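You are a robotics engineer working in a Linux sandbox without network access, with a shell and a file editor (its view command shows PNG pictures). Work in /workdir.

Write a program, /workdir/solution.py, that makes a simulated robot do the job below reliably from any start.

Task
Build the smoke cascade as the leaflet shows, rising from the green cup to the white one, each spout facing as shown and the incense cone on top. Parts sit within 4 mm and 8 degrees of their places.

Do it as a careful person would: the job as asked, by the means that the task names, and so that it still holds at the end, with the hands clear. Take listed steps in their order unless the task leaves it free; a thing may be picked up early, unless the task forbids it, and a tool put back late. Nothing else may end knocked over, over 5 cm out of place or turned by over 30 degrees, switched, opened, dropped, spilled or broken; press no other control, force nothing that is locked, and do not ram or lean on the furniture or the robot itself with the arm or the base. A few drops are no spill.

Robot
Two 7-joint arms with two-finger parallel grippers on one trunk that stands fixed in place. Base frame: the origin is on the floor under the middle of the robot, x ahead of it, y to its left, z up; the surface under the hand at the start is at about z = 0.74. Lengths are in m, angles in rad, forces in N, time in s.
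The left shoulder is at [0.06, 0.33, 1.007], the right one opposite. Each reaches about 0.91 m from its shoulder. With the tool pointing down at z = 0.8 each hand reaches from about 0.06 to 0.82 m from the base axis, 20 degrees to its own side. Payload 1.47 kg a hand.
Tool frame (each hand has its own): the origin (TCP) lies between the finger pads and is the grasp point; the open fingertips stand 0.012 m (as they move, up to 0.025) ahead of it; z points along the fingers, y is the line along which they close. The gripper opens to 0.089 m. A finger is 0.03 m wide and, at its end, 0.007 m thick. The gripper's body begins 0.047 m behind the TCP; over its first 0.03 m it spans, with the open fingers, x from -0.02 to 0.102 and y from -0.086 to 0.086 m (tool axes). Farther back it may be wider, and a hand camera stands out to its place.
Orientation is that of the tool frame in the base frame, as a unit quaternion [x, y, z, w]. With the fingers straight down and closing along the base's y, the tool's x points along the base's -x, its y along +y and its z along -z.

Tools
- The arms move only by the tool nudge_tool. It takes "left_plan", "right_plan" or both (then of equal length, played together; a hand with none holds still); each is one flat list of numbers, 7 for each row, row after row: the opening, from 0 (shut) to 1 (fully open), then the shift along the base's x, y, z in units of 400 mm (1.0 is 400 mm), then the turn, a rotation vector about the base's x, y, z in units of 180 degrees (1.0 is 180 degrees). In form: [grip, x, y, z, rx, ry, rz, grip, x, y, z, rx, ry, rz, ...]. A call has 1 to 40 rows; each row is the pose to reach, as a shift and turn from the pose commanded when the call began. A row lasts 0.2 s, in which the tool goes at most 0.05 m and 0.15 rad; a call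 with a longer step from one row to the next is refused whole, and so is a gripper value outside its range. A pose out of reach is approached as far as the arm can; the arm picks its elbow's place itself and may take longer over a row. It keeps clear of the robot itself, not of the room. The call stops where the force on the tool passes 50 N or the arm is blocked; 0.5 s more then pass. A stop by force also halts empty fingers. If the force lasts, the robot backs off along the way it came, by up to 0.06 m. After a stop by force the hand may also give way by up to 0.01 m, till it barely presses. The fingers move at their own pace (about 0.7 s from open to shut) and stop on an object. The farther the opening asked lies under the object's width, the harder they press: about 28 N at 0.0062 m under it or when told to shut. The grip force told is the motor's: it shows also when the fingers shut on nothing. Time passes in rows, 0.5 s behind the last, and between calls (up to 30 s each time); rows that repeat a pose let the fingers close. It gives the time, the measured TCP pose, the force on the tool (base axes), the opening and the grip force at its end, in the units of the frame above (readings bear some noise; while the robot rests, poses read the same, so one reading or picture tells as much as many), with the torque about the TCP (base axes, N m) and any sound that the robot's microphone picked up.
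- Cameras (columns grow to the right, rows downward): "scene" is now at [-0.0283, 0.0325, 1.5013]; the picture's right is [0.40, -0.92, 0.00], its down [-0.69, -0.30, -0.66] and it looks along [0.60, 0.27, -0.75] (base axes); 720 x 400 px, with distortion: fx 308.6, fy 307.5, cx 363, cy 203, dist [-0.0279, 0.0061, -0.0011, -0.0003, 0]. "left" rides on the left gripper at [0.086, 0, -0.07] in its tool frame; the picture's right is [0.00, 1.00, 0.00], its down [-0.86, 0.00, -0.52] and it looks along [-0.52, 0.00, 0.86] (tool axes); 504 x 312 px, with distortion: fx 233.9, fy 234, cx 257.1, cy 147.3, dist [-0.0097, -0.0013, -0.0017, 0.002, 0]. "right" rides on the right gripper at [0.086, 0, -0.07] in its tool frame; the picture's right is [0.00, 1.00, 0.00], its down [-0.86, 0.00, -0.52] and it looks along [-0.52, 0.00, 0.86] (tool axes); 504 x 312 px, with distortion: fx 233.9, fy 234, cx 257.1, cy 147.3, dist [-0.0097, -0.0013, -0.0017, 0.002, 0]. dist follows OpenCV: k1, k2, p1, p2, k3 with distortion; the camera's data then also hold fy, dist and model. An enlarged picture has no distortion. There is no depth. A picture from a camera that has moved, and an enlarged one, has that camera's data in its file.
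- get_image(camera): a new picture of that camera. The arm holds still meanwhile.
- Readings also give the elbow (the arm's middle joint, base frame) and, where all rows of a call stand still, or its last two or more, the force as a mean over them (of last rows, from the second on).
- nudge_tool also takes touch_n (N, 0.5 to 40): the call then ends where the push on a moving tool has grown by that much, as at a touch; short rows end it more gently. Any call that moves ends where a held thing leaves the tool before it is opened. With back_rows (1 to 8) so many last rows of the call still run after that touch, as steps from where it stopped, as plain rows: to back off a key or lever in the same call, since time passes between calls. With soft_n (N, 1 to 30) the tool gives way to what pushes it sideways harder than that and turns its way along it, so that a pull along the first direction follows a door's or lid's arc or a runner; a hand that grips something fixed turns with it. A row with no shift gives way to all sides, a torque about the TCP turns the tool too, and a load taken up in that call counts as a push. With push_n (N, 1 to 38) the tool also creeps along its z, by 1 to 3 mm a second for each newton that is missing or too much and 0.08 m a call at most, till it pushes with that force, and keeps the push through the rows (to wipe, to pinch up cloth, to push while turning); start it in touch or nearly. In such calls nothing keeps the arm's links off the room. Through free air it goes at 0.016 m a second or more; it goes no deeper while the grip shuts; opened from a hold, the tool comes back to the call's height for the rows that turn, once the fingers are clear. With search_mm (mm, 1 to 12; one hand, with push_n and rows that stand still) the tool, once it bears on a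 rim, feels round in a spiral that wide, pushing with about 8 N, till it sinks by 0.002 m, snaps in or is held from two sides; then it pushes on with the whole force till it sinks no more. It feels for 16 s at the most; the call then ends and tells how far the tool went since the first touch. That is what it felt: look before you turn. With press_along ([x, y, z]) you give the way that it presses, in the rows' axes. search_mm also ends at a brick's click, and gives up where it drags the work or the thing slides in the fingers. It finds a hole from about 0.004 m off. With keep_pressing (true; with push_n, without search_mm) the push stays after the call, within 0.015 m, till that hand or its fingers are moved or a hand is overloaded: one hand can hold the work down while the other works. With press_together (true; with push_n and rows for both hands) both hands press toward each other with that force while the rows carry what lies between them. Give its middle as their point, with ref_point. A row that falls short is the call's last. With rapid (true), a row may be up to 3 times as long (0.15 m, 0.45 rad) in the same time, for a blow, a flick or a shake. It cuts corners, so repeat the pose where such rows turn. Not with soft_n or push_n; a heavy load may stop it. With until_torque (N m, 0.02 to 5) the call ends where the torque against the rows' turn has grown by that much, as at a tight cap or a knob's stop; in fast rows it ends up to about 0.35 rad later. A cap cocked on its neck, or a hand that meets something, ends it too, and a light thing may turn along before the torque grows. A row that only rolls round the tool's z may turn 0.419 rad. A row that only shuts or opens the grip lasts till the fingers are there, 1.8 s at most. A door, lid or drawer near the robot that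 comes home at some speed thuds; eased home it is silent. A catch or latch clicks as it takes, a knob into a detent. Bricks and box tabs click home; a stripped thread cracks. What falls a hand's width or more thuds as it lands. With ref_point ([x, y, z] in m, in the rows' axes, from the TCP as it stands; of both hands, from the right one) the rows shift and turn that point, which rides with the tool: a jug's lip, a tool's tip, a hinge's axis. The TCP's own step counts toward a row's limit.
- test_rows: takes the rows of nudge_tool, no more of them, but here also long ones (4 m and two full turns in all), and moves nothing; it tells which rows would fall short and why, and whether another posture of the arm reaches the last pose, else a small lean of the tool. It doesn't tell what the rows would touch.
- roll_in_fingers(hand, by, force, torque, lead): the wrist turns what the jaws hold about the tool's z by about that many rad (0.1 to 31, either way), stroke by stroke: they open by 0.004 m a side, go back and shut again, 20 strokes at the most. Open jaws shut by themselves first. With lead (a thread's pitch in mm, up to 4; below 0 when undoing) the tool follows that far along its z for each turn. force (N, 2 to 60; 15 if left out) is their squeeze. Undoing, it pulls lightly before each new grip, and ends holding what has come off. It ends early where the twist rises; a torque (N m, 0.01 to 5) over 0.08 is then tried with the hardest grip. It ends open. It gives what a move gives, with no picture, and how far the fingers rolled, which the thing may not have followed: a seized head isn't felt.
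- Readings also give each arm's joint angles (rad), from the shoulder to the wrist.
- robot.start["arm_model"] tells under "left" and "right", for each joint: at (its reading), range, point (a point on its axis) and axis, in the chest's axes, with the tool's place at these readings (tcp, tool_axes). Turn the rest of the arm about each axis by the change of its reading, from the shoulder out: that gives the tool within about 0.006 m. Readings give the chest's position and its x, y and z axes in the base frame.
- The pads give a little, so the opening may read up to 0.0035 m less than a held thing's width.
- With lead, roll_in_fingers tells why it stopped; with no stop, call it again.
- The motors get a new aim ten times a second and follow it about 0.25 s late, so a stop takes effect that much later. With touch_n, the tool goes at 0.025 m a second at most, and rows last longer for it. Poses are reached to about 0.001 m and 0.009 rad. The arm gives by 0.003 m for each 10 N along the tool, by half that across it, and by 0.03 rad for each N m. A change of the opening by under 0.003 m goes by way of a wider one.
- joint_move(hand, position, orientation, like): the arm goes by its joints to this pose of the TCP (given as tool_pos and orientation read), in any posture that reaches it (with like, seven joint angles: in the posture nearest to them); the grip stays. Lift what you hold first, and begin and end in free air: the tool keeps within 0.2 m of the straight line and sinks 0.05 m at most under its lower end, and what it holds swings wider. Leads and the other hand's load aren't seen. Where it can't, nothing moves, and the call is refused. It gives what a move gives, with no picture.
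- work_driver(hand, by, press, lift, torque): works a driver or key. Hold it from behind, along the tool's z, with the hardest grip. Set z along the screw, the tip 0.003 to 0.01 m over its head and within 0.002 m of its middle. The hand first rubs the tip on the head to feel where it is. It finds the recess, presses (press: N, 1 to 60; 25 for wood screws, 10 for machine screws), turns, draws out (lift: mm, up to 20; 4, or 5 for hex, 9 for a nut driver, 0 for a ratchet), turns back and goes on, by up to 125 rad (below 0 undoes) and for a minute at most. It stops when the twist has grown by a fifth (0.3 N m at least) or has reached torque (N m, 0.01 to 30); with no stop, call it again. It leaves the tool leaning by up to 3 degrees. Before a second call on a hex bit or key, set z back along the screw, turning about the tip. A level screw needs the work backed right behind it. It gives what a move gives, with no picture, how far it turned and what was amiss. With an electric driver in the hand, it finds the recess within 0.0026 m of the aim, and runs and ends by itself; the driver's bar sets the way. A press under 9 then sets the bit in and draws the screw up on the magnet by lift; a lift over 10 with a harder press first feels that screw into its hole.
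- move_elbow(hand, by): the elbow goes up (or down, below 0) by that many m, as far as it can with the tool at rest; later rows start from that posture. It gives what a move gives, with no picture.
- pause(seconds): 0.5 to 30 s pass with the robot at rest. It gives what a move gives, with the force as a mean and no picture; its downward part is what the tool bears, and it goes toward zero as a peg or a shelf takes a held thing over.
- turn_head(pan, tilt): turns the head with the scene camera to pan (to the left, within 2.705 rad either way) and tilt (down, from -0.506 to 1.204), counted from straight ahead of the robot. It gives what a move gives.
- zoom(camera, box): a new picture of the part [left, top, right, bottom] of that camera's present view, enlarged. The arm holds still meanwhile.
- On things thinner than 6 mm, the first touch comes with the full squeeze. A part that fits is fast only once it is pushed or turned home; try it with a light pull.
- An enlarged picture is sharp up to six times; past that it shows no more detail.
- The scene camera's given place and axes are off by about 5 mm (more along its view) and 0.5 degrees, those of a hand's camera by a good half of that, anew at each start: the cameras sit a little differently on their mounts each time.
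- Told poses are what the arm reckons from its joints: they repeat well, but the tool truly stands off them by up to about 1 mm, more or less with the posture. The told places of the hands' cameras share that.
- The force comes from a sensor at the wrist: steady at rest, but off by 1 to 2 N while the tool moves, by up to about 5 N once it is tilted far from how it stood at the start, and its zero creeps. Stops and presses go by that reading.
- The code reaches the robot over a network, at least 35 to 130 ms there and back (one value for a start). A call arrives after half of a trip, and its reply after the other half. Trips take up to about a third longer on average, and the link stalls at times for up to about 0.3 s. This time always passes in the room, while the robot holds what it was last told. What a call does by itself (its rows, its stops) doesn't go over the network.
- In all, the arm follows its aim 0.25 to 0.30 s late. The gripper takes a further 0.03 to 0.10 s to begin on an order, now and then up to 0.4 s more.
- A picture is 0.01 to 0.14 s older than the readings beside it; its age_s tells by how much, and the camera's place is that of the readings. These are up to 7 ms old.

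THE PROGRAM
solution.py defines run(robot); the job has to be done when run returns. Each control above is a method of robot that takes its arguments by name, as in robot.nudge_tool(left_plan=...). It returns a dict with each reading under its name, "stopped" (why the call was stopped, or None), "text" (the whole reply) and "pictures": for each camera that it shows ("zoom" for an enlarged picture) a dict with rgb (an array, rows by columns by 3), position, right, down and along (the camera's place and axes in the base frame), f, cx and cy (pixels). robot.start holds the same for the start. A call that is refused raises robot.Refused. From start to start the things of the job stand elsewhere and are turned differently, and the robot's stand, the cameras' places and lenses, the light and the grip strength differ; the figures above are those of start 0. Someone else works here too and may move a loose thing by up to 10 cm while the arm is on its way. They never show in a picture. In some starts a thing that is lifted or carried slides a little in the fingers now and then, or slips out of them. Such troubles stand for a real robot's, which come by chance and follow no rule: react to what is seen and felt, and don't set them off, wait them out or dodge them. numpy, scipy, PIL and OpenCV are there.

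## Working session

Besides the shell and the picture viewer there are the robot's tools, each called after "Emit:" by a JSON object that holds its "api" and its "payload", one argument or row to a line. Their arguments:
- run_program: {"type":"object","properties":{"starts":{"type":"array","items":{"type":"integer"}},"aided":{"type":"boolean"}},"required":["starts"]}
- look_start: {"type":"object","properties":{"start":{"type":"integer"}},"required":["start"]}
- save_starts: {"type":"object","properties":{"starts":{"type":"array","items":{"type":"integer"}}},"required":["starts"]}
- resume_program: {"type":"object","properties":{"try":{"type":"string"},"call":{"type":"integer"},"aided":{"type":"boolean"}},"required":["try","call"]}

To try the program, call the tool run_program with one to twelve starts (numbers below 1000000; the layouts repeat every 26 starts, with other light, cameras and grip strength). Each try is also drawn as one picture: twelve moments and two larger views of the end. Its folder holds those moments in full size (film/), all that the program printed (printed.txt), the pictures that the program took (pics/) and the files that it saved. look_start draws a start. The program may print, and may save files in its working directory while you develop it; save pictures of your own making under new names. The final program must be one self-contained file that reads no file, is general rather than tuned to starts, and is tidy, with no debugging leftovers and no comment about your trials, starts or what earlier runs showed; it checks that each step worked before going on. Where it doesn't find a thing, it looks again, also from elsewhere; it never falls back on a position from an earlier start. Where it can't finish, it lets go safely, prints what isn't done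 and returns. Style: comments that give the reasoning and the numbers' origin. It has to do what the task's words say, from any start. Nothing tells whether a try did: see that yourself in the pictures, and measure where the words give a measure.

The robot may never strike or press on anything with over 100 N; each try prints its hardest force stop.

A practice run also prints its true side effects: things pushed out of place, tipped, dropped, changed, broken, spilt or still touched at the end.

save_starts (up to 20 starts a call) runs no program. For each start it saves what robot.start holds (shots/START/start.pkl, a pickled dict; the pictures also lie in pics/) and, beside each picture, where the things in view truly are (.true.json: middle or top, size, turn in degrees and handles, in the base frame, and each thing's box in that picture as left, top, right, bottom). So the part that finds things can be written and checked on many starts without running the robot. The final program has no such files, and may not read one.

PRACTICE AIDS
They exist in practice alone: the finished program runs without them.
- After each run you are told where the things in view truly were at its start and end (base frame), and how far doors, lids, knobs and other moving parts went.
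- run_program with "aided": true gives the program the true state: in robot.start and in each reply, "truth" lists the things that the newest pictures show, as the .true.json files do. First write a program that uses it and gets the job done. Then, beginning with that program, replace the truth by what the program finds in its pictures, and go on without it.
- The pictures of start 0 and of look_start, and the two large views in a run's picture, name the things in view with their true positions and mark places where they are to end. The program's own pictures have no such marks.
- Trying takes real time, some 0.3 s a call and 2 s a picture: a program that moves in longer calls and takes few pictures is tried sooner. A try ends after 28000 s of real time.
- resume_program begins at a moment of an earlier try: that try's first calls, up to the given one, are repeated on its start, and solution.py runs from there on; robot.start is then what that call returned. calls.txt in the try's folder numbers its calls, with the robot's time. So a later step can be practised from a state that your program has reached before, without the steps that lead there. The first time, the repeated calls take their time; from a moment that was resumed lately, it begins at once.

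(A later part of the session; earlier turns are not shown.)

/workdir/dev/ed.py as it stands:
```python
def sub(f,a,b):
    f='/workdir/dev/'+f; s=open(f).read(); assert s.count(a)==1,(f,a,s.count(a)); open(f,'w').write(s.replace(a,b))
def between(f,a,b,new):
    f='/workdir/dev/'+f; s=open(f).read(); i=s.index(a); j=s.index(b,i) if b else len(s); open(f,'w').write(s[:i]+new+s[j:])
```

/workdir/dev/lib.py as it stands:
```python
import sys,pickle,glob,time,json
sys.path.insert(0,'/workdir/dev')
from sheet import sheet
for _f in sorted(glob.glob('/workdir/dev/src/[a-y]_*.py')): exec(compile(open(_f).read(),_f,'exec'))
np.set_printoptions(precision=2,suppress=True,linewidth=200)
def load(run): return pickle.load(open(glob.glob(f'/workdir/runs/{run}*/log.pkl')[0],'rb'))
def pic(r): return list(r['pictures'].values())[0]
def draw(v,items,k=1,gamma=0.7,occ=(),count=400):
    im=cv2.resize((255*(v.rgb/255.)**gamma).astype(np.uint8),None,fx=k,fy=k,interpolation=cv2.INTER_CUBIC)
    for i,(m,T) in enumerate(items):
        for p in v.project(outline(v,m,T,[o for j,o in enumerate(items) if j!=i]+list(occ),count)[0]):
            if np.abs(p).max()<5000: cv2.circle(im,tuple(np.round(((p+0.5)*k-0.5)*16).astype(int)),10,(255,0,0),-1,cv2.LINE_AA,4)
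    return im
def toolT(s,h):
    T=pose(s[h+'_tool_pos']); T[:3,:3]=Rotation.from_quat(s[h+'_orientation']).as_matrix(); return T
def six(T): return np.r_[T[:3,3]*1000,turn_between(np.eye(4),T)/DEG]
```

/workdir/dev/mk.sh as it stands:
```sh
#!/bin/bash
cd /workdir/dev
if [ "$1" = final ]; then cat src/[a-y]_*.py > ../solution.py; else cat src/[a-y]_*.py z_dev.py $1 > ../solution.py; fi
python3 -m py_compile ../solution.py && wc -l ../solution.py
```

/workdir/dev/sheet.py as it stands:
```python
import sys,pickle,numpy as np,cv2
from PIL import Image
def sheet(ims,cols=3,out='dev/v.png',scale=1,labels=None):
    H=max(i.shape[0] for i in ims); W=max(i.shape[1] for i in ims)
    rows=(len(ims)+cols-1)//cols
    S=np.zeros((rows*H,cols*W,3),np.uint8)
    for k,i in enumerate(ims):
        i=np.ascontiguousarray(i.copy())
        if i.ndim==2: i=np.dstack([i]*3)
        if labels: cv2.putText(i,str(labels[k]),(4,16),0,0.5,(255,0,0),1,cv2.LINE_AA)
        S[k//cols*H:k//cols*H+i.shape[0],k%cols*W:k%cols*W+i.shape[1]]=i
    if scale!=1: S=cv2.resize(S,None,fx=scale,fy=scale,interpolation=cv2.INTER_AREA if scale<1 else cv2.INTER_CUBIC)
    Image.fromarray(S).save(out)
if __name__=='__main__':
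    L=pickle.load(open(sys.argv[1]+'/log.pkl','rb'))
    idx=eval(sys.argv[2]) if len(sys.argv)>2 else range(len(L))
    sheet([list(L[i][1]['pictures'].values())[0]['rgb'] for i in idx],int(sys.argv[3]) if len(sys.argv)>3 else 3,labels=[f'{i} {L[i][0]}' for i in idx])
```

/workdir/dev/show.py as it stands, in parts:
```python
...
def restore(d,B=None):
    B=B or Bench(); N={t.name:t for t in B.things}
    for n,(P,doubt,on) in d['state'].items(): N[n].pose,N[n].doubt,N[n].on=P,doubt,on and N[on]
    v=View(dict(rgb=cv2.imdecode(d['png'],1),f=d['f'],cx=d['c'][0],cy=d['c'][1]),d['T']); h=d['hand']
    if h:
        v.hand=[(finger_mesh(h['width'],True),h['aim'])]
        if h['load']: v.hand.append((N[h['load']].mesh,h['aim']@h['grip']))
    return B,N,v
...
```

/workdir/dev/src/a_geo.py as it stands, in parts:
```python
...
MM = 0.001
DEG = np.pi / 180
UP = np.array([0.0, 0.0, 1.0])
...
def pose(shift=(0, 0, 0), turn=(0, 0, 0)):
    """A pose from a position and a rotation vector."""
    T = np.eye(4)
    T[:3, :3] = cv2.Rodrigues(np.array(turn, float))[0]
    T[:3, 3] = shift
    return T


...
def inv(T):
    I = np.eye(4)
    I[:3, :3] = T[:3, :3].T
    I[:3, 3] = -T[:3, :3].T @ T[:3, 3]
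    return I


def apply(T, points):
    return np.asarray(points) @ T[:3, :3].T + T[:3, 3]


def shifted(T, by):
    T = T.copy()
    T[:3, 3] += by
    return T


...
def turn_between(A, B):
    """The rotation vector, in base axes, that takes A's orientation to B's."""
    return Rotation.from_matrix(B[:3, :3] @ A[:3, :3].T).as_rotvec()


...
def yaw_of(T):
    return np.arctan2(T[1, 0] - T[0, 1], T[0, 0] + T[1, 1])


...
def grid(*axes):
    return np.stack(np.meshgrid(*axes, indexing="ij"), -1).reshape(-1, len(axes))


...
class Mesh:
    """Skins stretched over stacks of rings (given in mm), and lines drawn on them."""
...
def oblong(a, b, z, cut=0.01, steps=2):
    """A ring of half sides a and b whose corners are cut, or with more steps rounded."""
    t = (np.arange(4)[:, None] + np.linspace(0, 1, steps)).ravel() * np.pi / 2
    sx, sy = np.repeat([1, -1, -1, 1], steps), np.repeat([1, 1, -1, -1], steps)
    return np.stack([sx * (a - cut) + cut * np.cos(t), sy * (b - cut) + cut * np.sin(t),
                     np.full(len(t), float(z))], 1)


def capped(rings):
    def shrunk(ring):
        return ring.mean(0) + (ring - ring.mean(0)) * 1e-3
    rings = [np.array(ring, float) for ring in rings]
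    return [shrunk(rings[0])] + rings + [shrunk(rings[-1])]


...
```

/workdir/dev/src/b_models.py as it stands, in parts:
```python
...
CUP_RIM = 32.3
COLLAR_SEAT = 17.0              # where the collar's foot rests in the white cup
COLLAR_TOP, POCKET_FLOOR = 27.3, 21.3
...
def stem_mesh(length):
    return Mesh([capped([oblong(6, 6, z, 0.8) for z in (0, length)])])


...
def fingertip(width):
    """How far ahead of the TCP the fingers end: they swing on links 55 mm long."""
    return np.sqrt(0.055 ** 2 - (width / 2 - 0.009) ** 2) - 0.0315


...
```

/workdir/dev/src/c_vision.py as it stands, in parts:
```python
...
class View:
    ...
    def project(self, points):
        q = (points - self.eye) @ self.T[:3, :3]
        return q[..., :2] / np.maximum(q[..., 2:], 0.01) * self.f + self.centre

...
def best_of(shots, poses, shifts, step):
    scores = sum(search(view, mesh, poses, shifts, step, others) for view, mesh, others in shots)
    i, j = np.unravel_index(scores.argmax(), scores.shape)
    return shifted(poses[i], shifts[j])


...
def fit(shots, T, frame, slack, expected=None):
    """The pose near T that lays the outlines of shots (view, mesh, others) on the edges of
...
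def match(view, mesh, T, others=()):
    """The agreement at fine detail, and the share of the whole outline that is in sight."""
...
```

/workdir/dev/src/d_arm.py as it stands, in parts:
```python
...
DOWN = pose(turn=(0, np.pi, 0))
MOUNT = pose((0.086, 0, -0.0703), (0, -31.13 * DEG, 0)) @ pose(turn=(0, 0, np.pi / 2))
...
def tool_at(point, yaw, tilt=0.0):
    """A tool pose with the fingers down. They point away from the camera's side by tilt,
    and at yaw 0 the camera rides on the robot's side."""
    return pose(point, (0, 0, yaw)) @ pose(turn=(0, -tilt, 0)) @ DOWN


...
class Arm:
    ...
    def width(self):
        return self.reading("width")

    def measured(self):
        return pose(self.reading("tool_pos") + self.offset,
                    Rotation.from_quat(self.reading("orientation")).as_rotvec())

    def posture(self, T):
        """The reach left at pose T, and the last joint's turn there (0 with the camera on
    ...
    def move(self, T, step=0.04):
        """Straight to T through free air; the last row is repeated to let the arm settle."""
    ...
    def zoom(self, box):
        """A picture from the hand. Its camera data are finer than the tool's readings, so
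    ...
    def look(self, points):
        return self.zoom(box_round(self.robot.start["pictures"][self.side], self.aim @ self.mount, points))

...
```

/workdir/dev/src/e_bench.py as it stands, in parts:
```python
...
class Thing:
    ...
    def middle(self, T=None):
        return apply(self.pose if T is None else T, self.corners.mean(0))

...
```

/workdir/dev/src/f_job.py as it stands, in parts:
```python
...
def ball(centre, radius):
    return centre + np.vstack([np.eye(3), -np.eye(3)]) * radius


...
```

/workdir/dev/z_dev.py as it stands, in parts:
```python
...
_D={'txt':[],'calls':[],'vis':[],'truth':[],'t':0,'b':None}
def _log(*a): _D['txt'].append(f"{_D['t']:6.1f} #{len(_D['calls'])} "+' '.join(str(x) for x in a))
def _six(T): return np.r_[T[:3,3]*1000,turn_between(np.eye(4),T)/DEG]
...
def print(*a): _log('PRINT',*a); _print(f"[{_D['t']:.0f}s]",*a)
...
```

```bash
cd /workdir; cat > dev/d.sh <<'E'
#!/bin/bash
# d.sh RUN [from to]
f=$(ls -d /workdir/runs/$1*|head -1)/dev.txt
awk -v a=${2:-0} -v b=${3:-9999} '$1>=a && $1<=b' $f | sed 's/  */ /g; s/\[ /[/g; s/ \]/]/g; s/truetilt/tt/; s/foot(tool)//; s/True/T/' | cut -c1-170
E
chmod +x dev/d.sh; dev/d.sh 015_start26 50 420; echo; dev/d.sh 015_start27 55 115
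```

```text
 53.7 #35 v11 track shortest stem T m0.68 sh0.53 d[-1. 0.4] [0. -0. 0.] err [0.3 1.1 0.] 0.0 tt 0
 57.5 #37 lower 25.0 left 0.6 F[0.4, 0.2, 0.2] side[-0.2 0.3]
 64.8 #42 v12 grip shortest stem w11.9 m0.78 [-2.5 -0. 2.] [0.1 -0.5 0.] err [0.7 3.2 -1.3] -0.3 tt 1
 64.8 #42 v13 track basin T m0.76 sh0.46 d[1.6 0.6] [0. 0. 0.1] err [0.1 0.8 1.] -0.0 tt 0
 69.1 #45 lower 27.0 left 17.5 F[0.6, 0.5, 0.1] touch side[-1.6 -1.3]
 70.5 #46 lower 17.5 left 17.0 F[0.7, 0.2, 0.0] touch side[-0.2 -1.7]
 72.9 #49 v14 grip shortest stem w11.9 m0.76 [-1.3 0.2 -2.1] [-0. -3.3 0.2] err [0.5 2.4 0.] -0.0 tt 2
 72.9 #49 v15 track basin T m0.77 sh0.46 d[0.1 -0.3] [0. -0. -0.] err [0.1 0.5 1.] -0.0 tt 0
 77.1 #52 lower 27.0 left 17.9 F[0.6, 0.0, 0.2] touch side[-0.8 -1.1]
 78.5 #53 lower 17.9 left 17.9 F[0.5, 0.2, 0.1] touch side[-0.5 -1.1]
 80.8 #56 v16 grip shortest stem w11.9 m0.75 [0.1 0. -0.] [-0. 0. -0.1] err [0.2 2.1 -0.1] -0.0 tt 1
 80.8 #56 v17 track basin T m0.77 sh0.40 d[-0. -0.1] [0. -0. -0.] err [0.1 0.4 1.] -0.1 tt 0
 85.0 #59 lower 27.0 left 19.1 F[0.7, 0.6, 0.2] touch side[-0.5 -0.9]
 86.4 #60 lower 19.1 left 18.6 F[0.5, 0.1, 0.0] touch side[-0.3 -1.3]
 88.7 #63 v18 grip shortest stem w11.9 m0.75 [0.2 0.1 -0.] [-0.1 0. 0.] err [-0.5 0.9 -0.5] 0.0 tt 1
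 88.7 #63 v19 track basin T m0.77 sh0.41 d[-0.1 -0.1] [0. -0. 0.1] err [0. 0.3 1.] -0.0 tt 0
 94.0 #66 lower 27.0 left 2.3 F[0.5, -0.1, 0.6] touch side[0.6 0.2]
 95.0 #68 v20 grip shortest stem w11.9 m0.77 [-0.1 -0.1 -0.] [0.1 -0. 0.1] err [-0.5 1. -0.6] -0.1 tt 1
 98.6 #71 v21 track basin T m0.77 sh0.47 d[0.2 0.5] [0. -0. -0.] err [0.2 0.9 1.] -0.1 tt 0
 98.6 #71 v22 track shortest stem T m0.53 sh0.82 d[0. 3.2] [-0. -0. 0.5] err [0.7 3.8 0.] 0.4 tt 0
 98.6 #71 PRINT Trying again: the shortest stem is not seen in its place.
 98.6 #71 PLAN shortest stem left tilt0 post[157.2 1.1] stop None 0.0s
 101.0 #74 v23 track shortest stem T m0.78 sh0.74 d[-0.3 -3.1] [0. -0. -0.7] err [0.4 0.7 0.] -0.3 tt 0
 104.8 #76 lower 25.0 left 0.4 F[0.3, 0.1, 0.2] side[0.1 -0.2]
 109.1 #80 v24 grip shortest stem w11.9 m0.77 [-2.1 0.2 0.7] [0.1 -1.3 0.1] err [-0.3 1.9 -0.9] 0.1 tt 0
 109.1 #80 v25 track basin T m0.74 sh0.48 d[-0.3 -0.4] [0. -0. -0.1] err [-0.1 0.5 1.] -0.1 tt 0
 113.3 #83 lower 27.0 left 18.1 F[0.4, 0.3, 0.2] touch side[-0.8 -0.8]
 114.7 #84 lower 18.1 left 17.8 F[0.5, 0.1, 0.4] touch side[-0.5 -0.9]
 117.1 #87 v26 grip shortest stem w11.9 m0.76 [-0.2 0.1 -0.] [-0.1 -0. -0.] err [-0.1 2.4 -0.3] -0.3 tt 1
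 117.1 #87 v27 track basin T m0.76 sh0.45 d[0.1 0.] [0. 0. -0.] err [0. 0.5 1.] -0.2 tt 0
 121.1 #90 lower 27.0 left 18.6 F[0.2, 0.3, 0.3] touch side[-0.3 -0.1]
 122.6 #91 lower 18.6 left 17.6 F[0.4, 0.9, 0.4] touch side[-0.6 -0.1]
 125.0 #94 v28 grip shortest stem w11.9 m0.75 [0.3 0. -0.] [-0. 0. 0.] err [0.4 1.5 -1.] -0.3 tt 1
 125.0 #94 v29 track basin T m0.73 sh0.45 d[-0.2 -0.1] [0. 0. 0.] err [-0.2 0.5 1.] -0.2 tt 0
 129.2 #97 lower 27.0 left 18.3 F[0.7, 0.4, 0.1] touch side[-0.8 0.2]
 130.6 #98 lower 18.3 left 17.7 F[0.2, 0.2, 0.1] touch side[-1.2 0.1]
 133.0 #101 v30 grip shortest stem w11.9 m0.78 [-1.6 0. -0.7] [-0. -2.3 -0.1] err [0.4 2.2 0.2] -0.3 tt 1
 133.0 #101 v31 track basin T m0.74 sh0.46 d[0.5 0.1] [0. -0. 0.] err [0.2 0.6 1.] -0.2 tt 0
 138.3 #104 lower 27.0 left 2.8 F[0.9, 0.3, 0.7] touch side[-0.1 -0.]
 139.4 #106 v32 grip shortest stem w11.9 m0.75 [0. -0.1 -0.] [0.2 -0. 0.1] err [0.1 2. 0.1] -0.1 tt 1
 142.6 #109 v33 track basin T m0.78 sh0.48 d[-0.3 0.1] [0. -0. -0.] err [-0. 0.7 1.] -0.2 tt 0
 142.6 #109 v34 track shortest stem T m0.69 sh0.76 d[-0.2 -0.1] [-0. -0. 0.1] err [0.1 1.3 0.] -0.1 tt 0
 145.8 #111 v35 track green cup T m0.81 sh1.00 d[6.1 -3.9] [0. -0. 0.2] err [1.9 0.3 0.2] 0.3 tt 0
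 145.8 #111 PLAN green cup right tilt0 post[179.3 1.1] stop None 0.0s
 156.7 #114 v36 track green cup T m0.78 sh0.79 d[-3.7 0.5] [0. 0. 0.1] err [-1.8 0.8 0.2] 0.4 tt 0
 160.5 #116 lower 25.0 left -0.2 F[0.2, -0.2, 0.3] side[0.2 0.6]
 168.4 #122 v37 grip green cup w55.6 m0.66 [0.3 -0.1 0.] [0. -0. -0.1] err [-1. -0.2 0.2] -0.0 tt 0
 168.4 #122 v38 track shortest stem T m0.49 sh0.59 d[-1.7 -1.6] [-0. 0. 0.3] err [-1.4 -0.2 0.] 0.1 tt 0
 173.1 #125 lower 18.0 left 3.1 F[-0.4, -0.2, 1.0] touch side[0.3 0.1]
 174.2 #127 v39 grip green cup w55.6 m0.71 [-0.2 0.1 -0.5] [-0. -0.6 0.4] err [-2. -1. 0.7] -0.4 tt 0
 177.5 #130 v40 track basin T m0.94 sh0.17 d[0.3 -0.1] [-0. -0. -0.5] err [-1.7 -0.9 1.] -0.4 tt 0
 177.5 #130 v41 track green cup T m0.72 sh0.98 d[-0.1 0.1] [0. 0. 1.1] err [-1.1 0.1 0.2] 0.7 tt 0
 177.5 #130 PLAN short stem left tilt0 post[152.4 -1.2] stop None 0.0s
 187.1 #134 v42 track short stem T m0.75 sh0.81 d[-0.9 -2.4] [-0. -0. -0.] err [-0.9 -1.4 0.] 0.0 tt 0
 190.9 #136 lower 25.0 left 0.2 F[0.6, 0.2, 0.0] side[0.3 -0.5]
 200.2 #142 v43 grip short stem w11.9 m0.78 [-2. 0.1 1.2] [-0.1 -0.2 -0.1] err [-0.2 -3.2 -1.4] 0.5 tt 0
 200.2 #142 v44 track basin T m0.74 sh0.43 d[0.3 -0.7] [0. 0. 0.9] err [-1.4 -1.6 1.] 0.5 tt 0
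 205.6 #145 lower 27.0 left 1.6 F[1.0, -0.4, 0.4] touch side[-0.7 0.3]
 206.7 #147 v45 grip short stem w11.9 m0.63 [0.2 0. 0.] [-0. 0. 0.] err [0.2 -2.8 -1.2] 0.5 tt 1
 209.8 #150 v46 track basin T m0.55 sh0.33 d[-0.2 -1.4] [-0. 0. 0.4] err [-1.6 -3. 1.] 1.0 tt 0
 209.8 #150 v47 track short stem T m0.74 sh0.79 d[0.8 1.4] [0. -0. -0.6] err [0.2 -2.3 0.] 0.4 tt 0
 212.7 #152 v48 track yellow cup T m0.80 sh1.00 d[-0. -2.1] [-0. -0. 1.3] err [0.7 -1.9 0.2] 0.5 tt 0
 212.7 #152 PLAN yellow cup left tilt0 post[111.6 -1.4] stop None 0.0s
 216.5 #155 v49 track yellow cup T m0.71 sh1.00 d[-0.9 0.1] [0. -0. -1.3] err [-0.4 -1.8 0.1] -0.7 tt 0
 220.2 #157 lower 25.0 left -0.1 F[0.8, 0.1, -0.1] side[-0.6 0.3]
 227.9 #163 v50 grip yellow cup w52.2 m0.77 [0.8 0. -1.8] [0. -0.4 0.2] err [-0.2 0. 2.2] -0.0 tt 0
 227.9 #163 v51 track short stem T m0.54 sh0.75 d[0.8 2.] [-0. -0. -1.1] err [0.2 -1.7 0.] -0.1 tt 0
 232.6 #166 lower 18.0 left 5.1 F[0.6, 0.7, 0.4] touch side[-0.9 0.4]
 233.7 #167 lower 5.1 left 4.7 F[0.0, 0.7, 6.9] side[-0.4 1.4]
 234.8 #169 v52 grip yellow cup w52.2 m0.79 [0. -0.1 -0.] [0. 0. 0.1] err [-0.3 -0.6 2.] -0.2 tt 0
 237.7 #172 v53 track basin T m0.60 sh0.23 d[-0. -1.7] [-0. -0. -0.] err [-0.8 -3.1 1.] -0.1 tt 0
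 237.7 #172 v54 track yellow cup T m0.71 sh0.96 d[0.1 1.1] [0. -0. -0.5] err [-0.9 -0.8 0.2] -0.6 tt 0
 237.7 #172 PLAN long stem left tilt0 post[182.3 -1.5] stop None 0.0s
 241.5 #175 v55 track long stem T m0.77 sh0.84 d[0.1 -0.2] [-0. -0. -0.3] err [-0.4 -1.9 0.] -0.3 tt 0
 245.3 #177 lower 25.0 left -0.5 F[0.6, 0.2, -0.1] side[0.1 0.1]
 254.7 #183 v56 grip long stem w11.9 m0.78 [-1.2 -0.2 0.7] [0. 1.3 0.5] err [-4.3 -0.4 -0.8] -0.3 tt 0
 254.7 #183 v57 track basin T m0.69 sh0.54 d[-1.4 1.8] [0. 0. 0.] err [-2.2 -1.2 1.] -0.1 tt 0
 259.4 #186 lower 27.0 left 17.3 F[0.4, 0.1, -0.2] touch side[0.4 0.]
 261.2 #187 lower 17.3 left 2.2 F[-0.7, 0.7, 3.8] side[0.6 0.]
 262.3 #189 v58 grip long stem w11.9 m0.61 [1.3 -0.1 0.] [0.1 0. -0.] err [-1.9 0.4 -1.1] -0.4 tt 2
 265.5 #192 v59 track basin T m0.59 sh0.45 d[-0.4 0.2] [0. -0. 0.1] err [-2.6 -1.1 1.] -0.0 tt 0
 265.5 #192 v60 track long stem T m0.83 sh0.82 d[0.7 0.6] [-0. -0. -0.3] err [-0.9 -0.4 0.] -0.3 tt 0
 268.1 #194 v61 track blue cup T m0.80 sh1.00 d[2.6 -3.1] [0. 0. 11.5] err [-1.1 -1.1 0.2] 1.2 tt 0
 268.1 #194 PLAN blue cup left tilt0 post[145.3 0.3] stop None 0.0s
 272.6 #197 v62 track blue cup T m0.71 sh1.00 d[0.7 1.] [-0. -0. -0.6] err [-0.3 -0.1 0.2] 0.6 tt 0
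 276.3 #199 lower 25.0 left 0.1 F[0.9, 0.2, -0.2] side[-0. -0.4]
 285.2 #205 v63 grip blue cup w48.6 m0.66 [-0.3 -0. -0.] [0. 0. -0.1] err [-0.9 -1.3 0.6] -0.1 tt 0
 285.2 #205 v64 track long stem T m0.73 sh0.76 d[1. 0.3] [0. 0. -0.] err [-0.6 -0.7 0.] -0.1 tt 0
 290.3 #208 lower 18.0 left 3.3 F[0.9, 0.3, 0.5] touch side[0.4 1.2]
 291.4 #210 v65 grip blue cup w48.6 m0.66 [0.1 0.1 -0.] [0. -0. 0.1] err [-0.6 -0.7 0.4] -0.1 tt 0
 294.6 #213 v66 track basin T m0.72 sh0.28 d[-0.4 -0.1] [-0. -0. 0.1] err [-1.9 -0.8 1.] 0.1 tt 0
 294.6 #213 v67 track blue cup T m0.81 sh1.00 d[0.7 0.1] [0. 0. -0.2] err [-0.7 -0.4 0.2] -0.1 tt 0
 294.6 #213 PLAN longest stem left tilt0 post[159.5 -1.3] stop None 0.0s
 299.1 #216 v68 track longest stem T m0.87 sh0.86 d[-0.6 0.3] [-0. -0. 0.3] err [-0.7 -1.9 0.] -0.0 tt 0
 302.9 #218 lower 25.0 left 0.3 F[1.2, 0.3, -0.1] side[0.2 0.6]
 310.4 #224 v69 grip longest stem w11.9 m0.74 [-0.5 0.1 -0.] [0. -0. -0.1] err [0.4 -1.7 -0.3] 0.1 tt 0
 310.4 #224 v70 track basin T m0.71 sh0.53 d[1. -2.2] [-0. -0. -0.6] err [-0.9 -3. 1.] -0.6 tt 0
 316.0 #227 lower 27.0 left 2.6 F[0.6, 0.6, 3.6] side[0.5 0.2]
 317.0 #229 v71 grip longest stem w11.9 m0.73 [0. 0. -0.] [0. 0. -0.] err [-0.3 -2.8 -0.2] -0.4 tt 0
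 320.2 #232 v72 track basin T m0.55 sh0.33 d[0.1 -0.1] [0. 0. 0.4] err [-0.8 -3.1 1.] -0.1 tt 0
 320.2 #232 v73 track longest stem T m0.76 sh0.85 d[0.2 1.1] [0. -0. -0.5] err [0. -2. 0.] -0.7 tt 0
 323.6 #234 v74 track white cup T m0.74 sh1.00 d[-0. -0.2] [-0. -0. -1.1] err [-0.3 -2.1 0.2] -0.6 tt 0
 323.6 #234 PLAN white cup left tilt0 post[168.7 -2.3] stop None 0.0s
 327.6 #237 v75 track white cup T m0.59 sh1.00 d[0.4 0.6] [-0. 0. 0.3] err [0.2 -1.5 0.2] -0.3 tt 0
 331.3 #239 lower 25.0 left 0.0 F[0.6, 0.0, -0.2] side[0.1 0.7]
 340.1 #245 v76 grip white cup w45.1 m0.67 [-0.7 0.1 -0.] [-0. 0. -0.3] err [-1.5 -1.8 0.1] -0.9 tt 0
 340.1 #245 v77 track longest stem T m0.81 sh0.68 d[-0.6 1.4] [-0. 0. 0.2] err [-0.8 -1.7 0.] 0.1 tt 0
 344.9 #248 lower 18.0 left 2.5 F[0.7, 0.1, 2.6] side[0.1 0.6]
 346.0 #250 v78 grip white cup w45.1 m0.69 [-0.1 0. 0.] [-0. 0. -0.] err [-0.5 -1.6 -0.1] 0.0 tt 0
 349.1 #253 v79 track basin T m0.77 sh0.32 d[0. -1.3] [-0. -0. -0.] err [-1.2 -3.1 1.] 0.0 tt 0
 349.1 #253 v80 track white cup T m0.61 sh1.00 d[0.3 0.9] [-0. 0. -0.1] err [-0.6 -1.6 0.2] -0.1 tt 0
 349.1 #253 PLAN collar right tilt16 post[66.4 0.1] stop None 0.5s
 360.1 #257 v81 track collar T m0.87 sh1.00 d[-4.3 1.1] [-0. 0. -0.] err [-1.4 -0.8 0.6] -0.0 tt 0
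 363.8 #259 lower 25.0 left 0.2 F[0.2, -0.2, 0.5] side[0.2 0.8]
 372.8 #265 v82 grip collar w22.7 m0.74 [0.2 0. 0.] [-0. 0. -0.] err [-1.9 -0.6 1.3] 0.0 tt 0
 372.8 #265 v83 track white cup T m0.80 sh0.67 d[-0.8 2.] [-0. 0. -0.2] err [-1.7 -0.5 0.2] -0.2 tt 0
 378.2 #268 lower 22.3 left 4.8 F[0.8, 0.1, 0.8] touch side[0.3 -0.5]
 379.2 #269 lower 4.8 left 4.5 F[0.7, -0.3, 5.4] side[1.9 0.2]
 380.3 #271 v84 grip collar w22.7 m0.79 [-0.1 0.1 0.1] [-0.1 -0. 0.] err [-1.8 -0.9 1.4] 0.0 tt 0
 383.4 #274 v85 track basin T m0.82 sh0.31 d[0.3 0.] [0. 0. 0.1] err [-1.8 -0.9 1.] -0.0 tt 0
 383.4 #274 v86 track collar T m0.87 sh0.89 d[-0.2 -0.3] [-0. 0. -0.] err [-2.5 -1.2 -0.3] -0.0 tt 0
 383.4 #274 PLAN incense cone left tilt0 post[133.8 0.5] stop None 0.1s
 396.2 #279 v87 track incense cone T m0.96 sh1.00 d[2.3 2.4] [-0. -0. 0.] err [-0.3 1.6 0.3] 0.0 tt 0
 399.9 #281 lower 25.0 left 0.3 F[1.1, -0.1, -0.1] side[-0. -0.5]
 407.6 #287 v88 grip incense cone w14.7 m0.82 [-0.4 -0. -0.1] [-0.2 0. 0.] err [-2.2 2. 0.7] 0.0 tt 0
 407.6 #287 v89 track collar T m0.81 sh0.81 d[0.4 2.] [-0. 0. 0.] err [-1.9 1.1 -0.3] -0.0 tt 0
 412.2 #290 lower 13.0 left 4.0 F[0.8, 0.5, 0.1] touch side[0.6 0.]
 413.3 #292 v90 grip incense cone w14.7 m0.92 [-0.2 0.1 -0.] [-0.1 -0. 0.] err [-2.6 1.9 0.5] 0.0 tt 0
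 416.8 #295 v91 track basin False m0.75 sh0.03 d[-0.2 -0.] [0. 0. -0.4] err [-1.6 1.1 1.] -0.4 tt 0
 416.8 #295 PRINT Trying again: the incense cone is not seen in its place.
 416.8 #295 PLAN incense cone left tilt0 post[121.2 0.5] stop None 0.0s
 419.5 #298 v92 track incense cone T m0.81 sh0.77 d[-0.4 0.] [0. 0. 0.] err [-2.3 2.2 -0.4] 0.0 tt 0

 57.7 #37 lower 25.0 left -0.8 F[0.2, 0.2, 0.0] side[0.1 0.4]
 64.6 #42 v12 grip shortest stem w11.9 m0.76 [-4. -0. 2.7] [0.1 0. 0.1] err [-0.7 5.3 -3.1] -0.4 tt 0
 64.6 #42 v13 track basin T m0.86 sh0.29 d[1.7 -0.2] [-0. 0. -0.2] err [-0.8 1.2 1.] -0.5 tt 0
 68.7 #45 lower 27.0 left 17.5 F[0.0, -0.1, 0.0] touch side[-0.4 -0.8]
 70.0 #46 lower 17.5 left 17.0 F[-0.1, 0.4, 0.2] touch side[-0. -1.2]
 72.4 #49 v14 grip shortest stem w11.9 m0.80 [-0.2 0.1 -3.1] [-0. -2. -0.1] err [-0.2 4. -2.5] -0.4 tt 1
 72.4 #49 v15 track basin T m0.88 sh0.29 d[-0.2 0.1] [-0. 0. -0.1] err [-1. 1.3 1.] -0.6 tt 0
 76.9 #52 lower 27.0 left 17.5 F[0.0, 0.7, 0.5] touch side[-0.9 0.1]
 78.5 #53 lower 17.5 left 14.3 F[0.1, 0.4, -0.1] touch side[-0.9 -0.3]
 81.1 #56 v16 grip shortest stem w11.9 m0.74 [-4. -0. -2.7] [-0. -1.9 0.1] err [-0.3 6.2 -4.4] -0.5 tt 3
 81.1 #56 v17 track basin T m0.80 sh0.29 d[0.2 -0.3] [-0. -0. 0.1] err [-0.8 1. 1.] -0.5 tt 0
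 85.5 #59 lower 27.0 left 16.7 F[0.4, 0.1, 0.4] touch side[0. 0.1]
 86.8 #60 lower 16.7 left 16.4 F[0.0, 0.3, 0.4] touch side[0.1 0.]
 89.3 #63 v18 grip shortest stem w11.9 m0.73 [-0.4 -0. -0.] [0. -0. 0.] err [0.3 5.4 -4.7] 0.4 tt 1
 89.3 #63 v19 track basin T m0.85 sh0.28 d[0.2 0.1] [0. 0. -0.] err [-0.6 1.1 1.] -0.6 tt 0
 93.5 #66 lower 27.0 left 16.3 F[0.1, 0.1, 0.3] touch side[0.5 -0.1]
 94.9 #67 lower 16.3 left 16.0 F[0.0, 0.2, -0.2] touch side[0.5 -0.3]
 97.4 #70 v20 grip shortest stem w11.9 m0.75 [-1.2 0. -0.1] [-0. 0. -0.] err [-0.3 7.2 -5.6] 0.4 tt 2
 97.4 #70 v21 track basin T m0.84 sh0.28 d[0.1 0.1] [-0. -0. 0.] err [-0.5 1.2 1.] -0.6 tt 0
 101.7 #73 lower 27.0 left 15.1 F[-0.1, 0.1, 0.2] touch side[0.7 -0.6]
 103.2 #74 lower 15.1 left 14.4 F[0.0, 0.0, -0.1] touch side[0.8 -0.7]
 105.7 #77 v22 grip shortest stem w11.9 m0.75 [0.9 0. -3.6] [-0. -0.7 0.] err [0.4 6. -4.7] 0.4 tt 2
 105.7 #77 v23 track basin T m0.87 sh0.28 d[0. -0.1] [-0. 0. -0.] err [-0.4 1.1 1.] -0.6 tt 0
 110.3 #80 lower 27.0 left 15.3 F[-0.1, 0.5, 0.6] touch side[-0.2 -0.5]
 111.8 #81 lower 15.3 left 14.2 F[-0.1, 0.1, 0.2] touch side[-0.7 -1.2]
 113.2 #82 PRINT Trying again: the shortest stem does not go home.
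```

View /workdir/runs/015_start26/film.png

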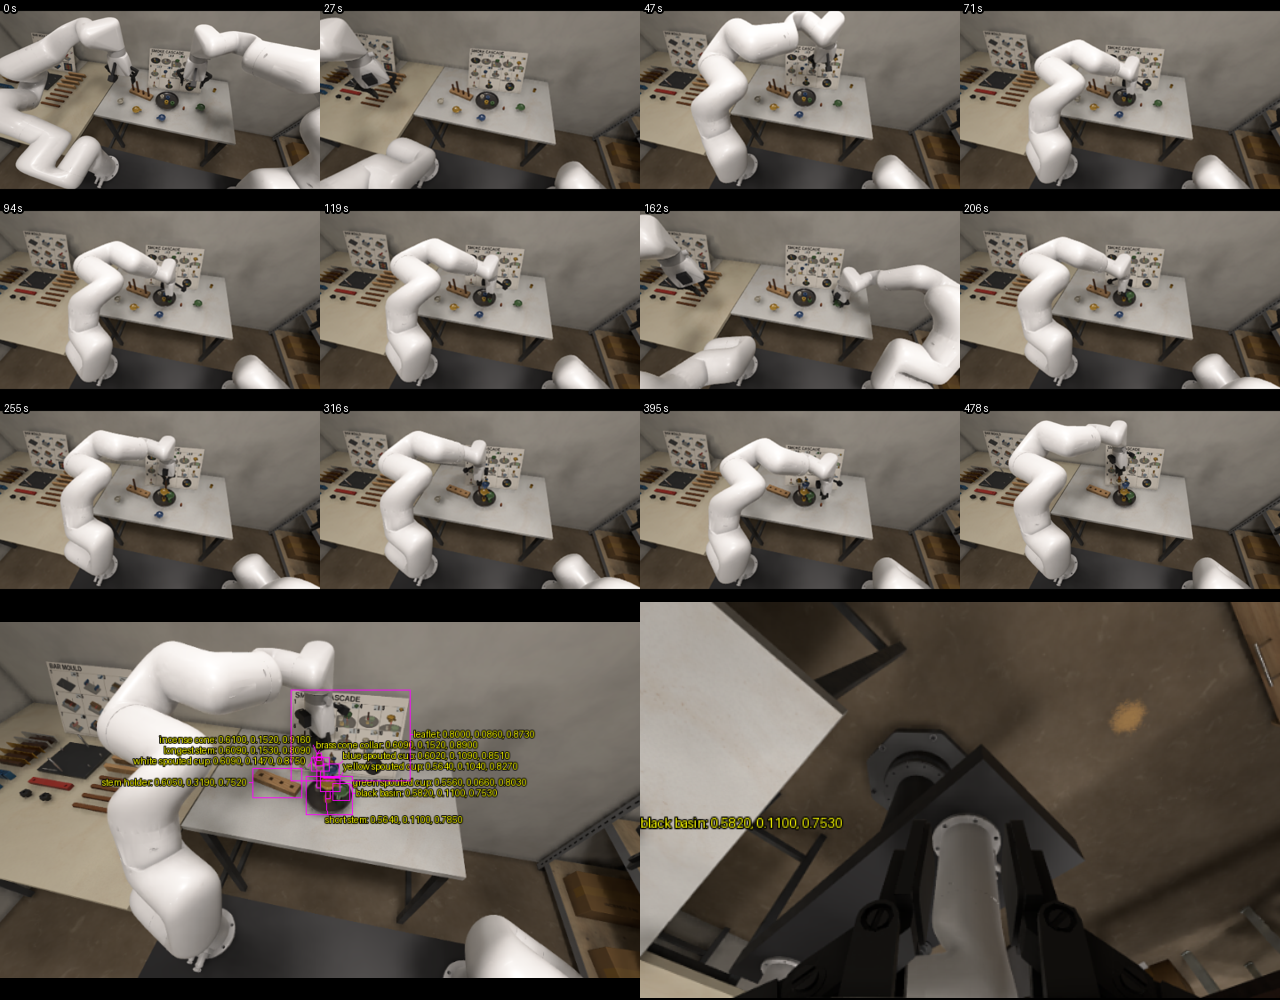

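```bash
cd /workdir/dev; grep PLAN ../runs/015_start27/dev.txt | head -1; cat > x1.py <<'E'
def _run(robot):
    a,b=Arm(robot.robot,'left'),Arm(robot.robot,'right'); r=robot.pause(seconds=0.5)
    for x in (a,b): x.robot=robot; x.reply=r; x.aim=x.measured(); x.opening=x.width()
    a.opening=0.007
    a.move(shifted(a.aim,UP*0.15)); a.zoom([126,20,378,176])
    p=a.aim[:3,3]-UP*0.04; _log(_six(a.aim))
    y=yaw_of(a.aim@DOWN); _log(y)
    a.move(tool_at(a.aim[:3,3],np.pi))
    for tilt in (1.0,1.25):
        T=tool_at((0,0,0),np.pi/2,tilt); T=shifted(T,p-apply(T@MOUNT,np.array([0,-0.1,1])*0.22)); _log(b.posture(T))
        b.move(T); v=b.look(ball(p,0.03))
        _D['vis'].append(dict(rgb=v.rgb,T=v.T,f=v.f,c=v.centre,aim=a.aim))
E
./mk.sh x1.py
```

```text
  49.0 #32 PLAN shortest stem left tilt0 post[83.9  1.3] stop None 0.0s
1421 ../solution.py
```

Emit:
{"api": "resume_program", "payload": {
  "try": "015_start27",
  "call": 42,
  "aided": true
}}

```text
start 27: the program ran to its end; ended at 75 s after 5 calls; force stops 0; side effects: cascade stem1 is still touched; picture: runs/016_start27/film.png
truly, at the start (base frame, m): black basin middle [0.533, 0.076, 0.753], turned 177.0 degrees; shortest stem middle [0.689, 0.221, 0.773], turned -84.0 degrees; green spouted cup middle [0.474, -0.322, 0.756], turned -121.0 degrees; short stem middle [0.68, 0.312, 0.785], turned -84.0 degrees; yellow spouted cup middle [0.691, 0.082, 0.756], turned -146.0 degrees; long stem middle [0.693, 0.175, 0.797], turned -84.0 degrees; blue spouted cup middle [0.478, -0.15, 0.756], turned -138.0 degrees; longest stem middle [0.684, 0.267, 0.809], turned -84.0 degrees; white spouted cup middle [0.77, 0.301, 0.756], turned -88.0 degrees; brass cone collar middle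 [0.589, -0.097, 0.753], turned 38.0 degrees; incense cone middle [0.704, -0.149, 0.758], turned -106.0 degrees; raw paste bar middle [0.452, 0.845, 0.746], turned -90.0 degrees; raw paste bar middle [0.405, 0.845, 0.746], turned -90.0 degrees; raw paste bar middle [0.499, 0.845, 0.746], turned -90.0 degrees; raw paste bar middle [0.546, 0.845, 0.746], turned -90.0 degrees; wooden punch middle [0.595, 0.845, 0.756], turned -90.0 degrees
truly, at the end (base frame, m): black basin middle [0.533, 0.076, 0.753], turned 177.0 degrees; shortest stem middle [0.489, 0.099, 0.963], turned 0.0 degrees; green spouted cup middle [0.474, -0.322, 0.756], turned -121.0 degrees; short stem middle [0.68, 0.312, 0.785], turned -84.0 degrees; yellow spouted cup middle [0.691, 0.082, 0.756], turned -146.0 degrees; long stem middle [0.693, 0.175, 0.797], turned -84.0 degrees; blue spouted cup middle [0.478, -0.15, 0.756], turned -138.0 degrees; longest stem middle [0.684, 0.267, 0.809], turned -84.0 degrees; white spouted cup middle [0.77, 0.301, 0.756], turned -88.0 degrees; brass cone collar middle [0.589, -0.097, 0.753], turned 38.0 degrees; incense cone middle [0.704, -0.149, 0.758], turned -106.0 degrees; stem holder middle [0.687, 0.244, 0.752], turned -84.0 degrees; leaflet middle [0.864, 0.015, 0.873], turned -90.0 degrees
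Traceback (most recent call last):
  File "solution.py", line 1406, in run
    try: _run(_Rec(robot))
         ~~~~^^^^^^^^^^^^^
  File "solution.py", line 1420, in _run
    b.move(T); v=b.look(ball(p,0.03))
                 ~~~~~~^^^^^^^^^^^^^^
  File "solution.py", line 610, in look
    return self.zoom(box_round(self.robot.start["pictures"][self.side], self.aim @ self.mount, points))
                               ~~~~~~~~~~~~~~~~~~~~~~~~~~~~^^^^^^^^^^^
KeyError: 'right'
```

```bash
cd /workdir/dev; sed -i 's/v=b.look(ball(p,0.03))/v=b.zoom([173,76,341,180])/' x1.py; ./mk.sh x1.py
```

```text
1421 ../solution.py
```

Emit:
{"api": "resume_program", "payload": {
  "try": "015_start27",
  "call": 42
}}

```text
start 27: the program ran to its end; ended at 76 s after 8 calls; force stops 0; side effects: cascade stem1 is still touched; picture: runs/017_start27/film.png
truly, at the start (base frame, m): black basin middle [0.533, 0.076, 0.753], turned 177.0 degrees; shortest stem middle [0.689, 0.221, 0.773], turned -84.0 degrees; green spouted cup middle [0.474, -0.322, 0.756], turned -121.0 degrees; short stem middle [0.68, 0.312, 0.785], turned -84.0 degrees; yellow spouted cup middle [0.691, 0.082, 0.756], turned -146.0 degrees; long stem middle [0.693, 0.175, 0.797], turned -84.0 degrees; blue spouted cup middle [0.478, -0.15, 0.756], turned -138.0 degrees; longest stem middle [0.684, 0.267, 0.809], turned -84.0 degrees; white spouted cup middle [0.77, 0.301, 0.756], turned -88.0 degrees; brass cone collar middle [0.589, -0.097, 0.753], turned 38.0 degrees; incense cone middle [0.704, -0.149, 0.758], turned -106.0 degrees; raw paste bar middle [0.452, 0.845, 0.746], turned -90.0 degrees; raw paste bar middle [0.405, 0.845, 0.746], turned -90.0 degrees; raw paste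 bar middle [0.499, 0.845, 0.746], turned -90.0 degrees; raw paste bar middle [0.546, 0.845, 0.746], turned -90.0 degrees; wooden punch middle [0.595, 0.845, 0.756], turned -90.0 degrees
truly, at the end (base frame, m): black basin middle [0.533, 0.076, 0.753], turned 177.0 degrees; shortest stem middle [0.489, 0.098, 0.963], turned 0.0 degrees; green spouted cup middle [0.474, -0.322, 0.756], turned -121.0 degrees; short stem middle [0.68, 0.312, 0.785], turned -84.0 degrees; yellow spouted cup middle [0.691, 0.082, 0.756], turned -146.0 degrees; long stem middle [0.693, 0.175, 0.797], turned -84.0 degrees; blue spouted cup middle [0.478, -0.15, 0.756], turned -138.0 degrees; longest stem middle [0.684, 0.267, 0.809], turned -84.0 degrees; white spouted cup middle [0.77, 0.301, 0.756], turned -88.0 degrees; brass cone collar middle [0.589, -0.097, 0.753], turned 38.0 degrees; stem holder middle [0.687, 0.244, 0.752], turned -84.0 degrees; leaflet middle [0.864, 0.015, 0.873], turned -90.0 degrees
```

```bash
cd /workdir/dev; cat > q.py <<'E'
from lib import *
V=load('017')['vis']
ims=[cv2.resize((255*(d['rgb']/255)**0.6).astype(np.uint8)[:,130:380],None,fx=3,fy=3,interpolation=cv2.INTER_CUBIC) for d in V]
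print([d['f'] for d in V])
sheet(ims,2,'v.png')
E
python3 q.py
```

```text
[700.4, 700.4]
```

View /workdir/dev/v.png

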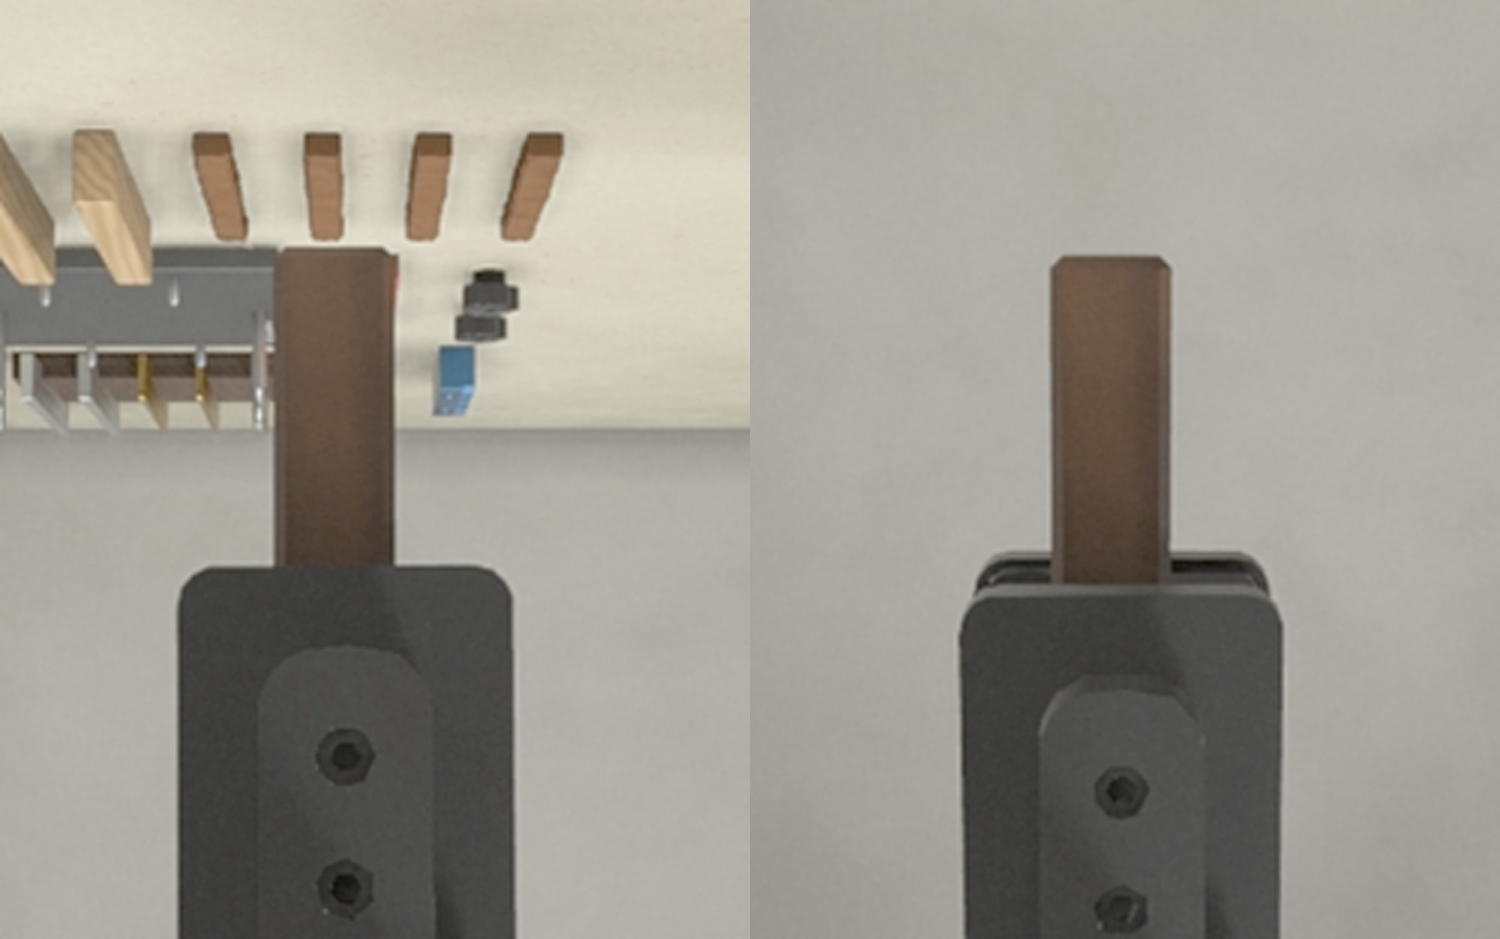

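```bash
cd /workdir/dev; python3 - <<'E'
from ed import *
sub('src/b_models.py','''    return Mesh([capped([oblong(6, 6, z, 0.8) for z in (0, length)])])''','''    """12 mm square, all edges bevelled by 1 mm."""
    return Mesh([capped([oblong(5, 5, 0), oblong(6, 6, 1, 1), oblong(6, 6, length - 1, 1), oblong(5, 5, length)])])''')
sub('src/b_models.py','COLLAR_SEAT = 17.0','COLLAR_SEAT = 18.0')
E
cat > q.py <<'E'
from show import *
ims=[]
for run,idx in (('013',[12]),('015_start26',[12,24,43,56,69]),('015_start27',[12])):
  V=load(run)['vis']
  for i in idx:
    d=V[i]; B,N,v=restore(d); s=N[d['name']]; G=d['hand']['grip']; aim=d['hand']['aim']
    frame=aim@pose((0,0,fingertip(0.012)-5*MM)); sh=[(v,s.mesh,v.hand[:1])]
    tr=[x for x in d['truth'] if x['name']==s.name][0]
    print(run,i,s.name,'true middle in tool - nominal',apply(inv(aim),tr['centre'])*1000-s.middle(G)*1000)
    for sl in ([1*MM,0.1*MM,0.3*MM,0.1*DEG,0.01*DEG,DEG],[1*MM,0.1*MM,1*MM,0.1*DEG,0.01*DEG,DEG],[1*MM,0.1*MM,1*MM,0.1*DEG,1*DEG,DEG]):
        T0=best_of(sh,[aim@G],grid(np.arange(-3,3.1,0.4)*MM,[0],np.arange(-3,3.1,0.4)*MM)@aim[:3,:3].T,0.6*MM)
        T=fit(sh,T0,frame,np.array(sl),aim@G); print('   ',(inv(aim)@T0-G)[:3,3]*1000,(inv(aim)@T-G)[:3,3]*1000,turn_between(G,inv(aim)@T)/DEG,'%.2f'%match(v,s.mesh,T,v.hand[:1])[0])
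    im=draw(v,[(s.mesh,T)],3,occ=v.hand[:1],count=60,gamma=0.5); c=(v.project(s.middle(T))*3).astype(int); ims.append(im[:,max(c[0]-105,0):c[0]+105])
sheet(ims,7,'v.png')
E
python3 q.py
```

```text
013 12 shortest stem true middle in tool - nominal [ 0.59 -0.    0.28]
    [-1.   0.  -0.2] [-0.73 -0.03 -0.69] [ 0.3   0.   -0.42] 0.79
    [-1.   0.  -0.2] [-0.29 -0.05 -1.09] [ 0.33  0.   -0.41] 0.79
    [-1.   0.  -0.2] [-1.66 -0.03  1.5 ] [ 0.05  2.25 -0.01] 0.81
015_start26 12 shortest stem true middle in tool - nominal [0.9  0.52 0.7 ]
    [-1.4 -0.   0.6] [-0.44 -0.04 -0.6 ] [ 0.31  0.   -0.59] 0.78
    [-1.4 -0.   0.6] [-0.08 -0.04 -0.94] [ 0.33  0.   -0.6 ] 0.77
    [-1.4 -0.   0.6] [-1.49 -0.03  1.71] [ 0.07  2.28 -0.12] 0.80
015_start26 24 shortest stem true middle in tool - nominal [ 0.42 -0.18 -0.13]
    [-2.2 -0.   1. ] [-0.6   0.11 -0.52] [0.17 0.   0.01] 0.79
    [-2.2 -0.   1. ] [-0.49  0.11 -0.64] [0.18 0.   0.01] 0.79
    [-2.2 -0.   1. ] [-0.96  0.14  0.24] [0.08 0.74 0.04] 0.79
015_start26 43 short stem true middle in tool - nominal [ 1.33  0.14 -0.24]
    [-1.4  0.   0.2] [-0.59  0.1  -0.69] [-0.26  0.    0.92] 0.82
    [-1.4  0.   0.2] [-0.18  0.11 -1.07] [-0.27  0.    0.93] 0.81
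    [-1.4  0.   0.2] [-0.36  0.1  -0.62] [-0.26  0.34  0.95] 0.81
015_start26 56 long stem true middle in tool - nominal [ 1.92 -0.78 -0.03]
    [-1.  -0.  -0.6] [-0.95 -0.29 -0.68] [0.02 0.   0.88] 0.82
    [-1.  -0.  -0.6] [ 0.04 -0.31 -1.52] [0.02 0.   0.96] 0.81
    [-1.  -0.  -0.6] [-0.13 -0.3  -0.78] [0.03 0.49 0.84] 0.82
015_start26 69 longest stem true middle in tool - nominal [ 1.15 -0.35 -0.26]
    [-1.8  0.   0.6] [-0.92  0.12 -0.55] [ 0.01  0.   -0.29] 0.77
    [-1.8  0.   0.6] [-0.55  0.09 -0.92] [ 0.02  0.   -0.17] 0.77
    [-1.8  0.   0.6] [-0.62  0.08 -0.57] [0.   0.18 0.19] 0.77
015_start27 12 shortest stem true middle in tool - nominal [ 1.18 -0.97 -0.34]
    [-2.6  0.   0.6] [-1.32 -0.22 -0.47] [0.01 0.   0.06] 0.83
    [-2.6  0.   0.6] [-1.23 -0.22 -0.56] [ 0.01 -0.    0.06] 0.83
    [-2.6  0.   0.6] [-2.37 -0.06  1.42] [ 0.13  1.54 -0.53] 0.85
```

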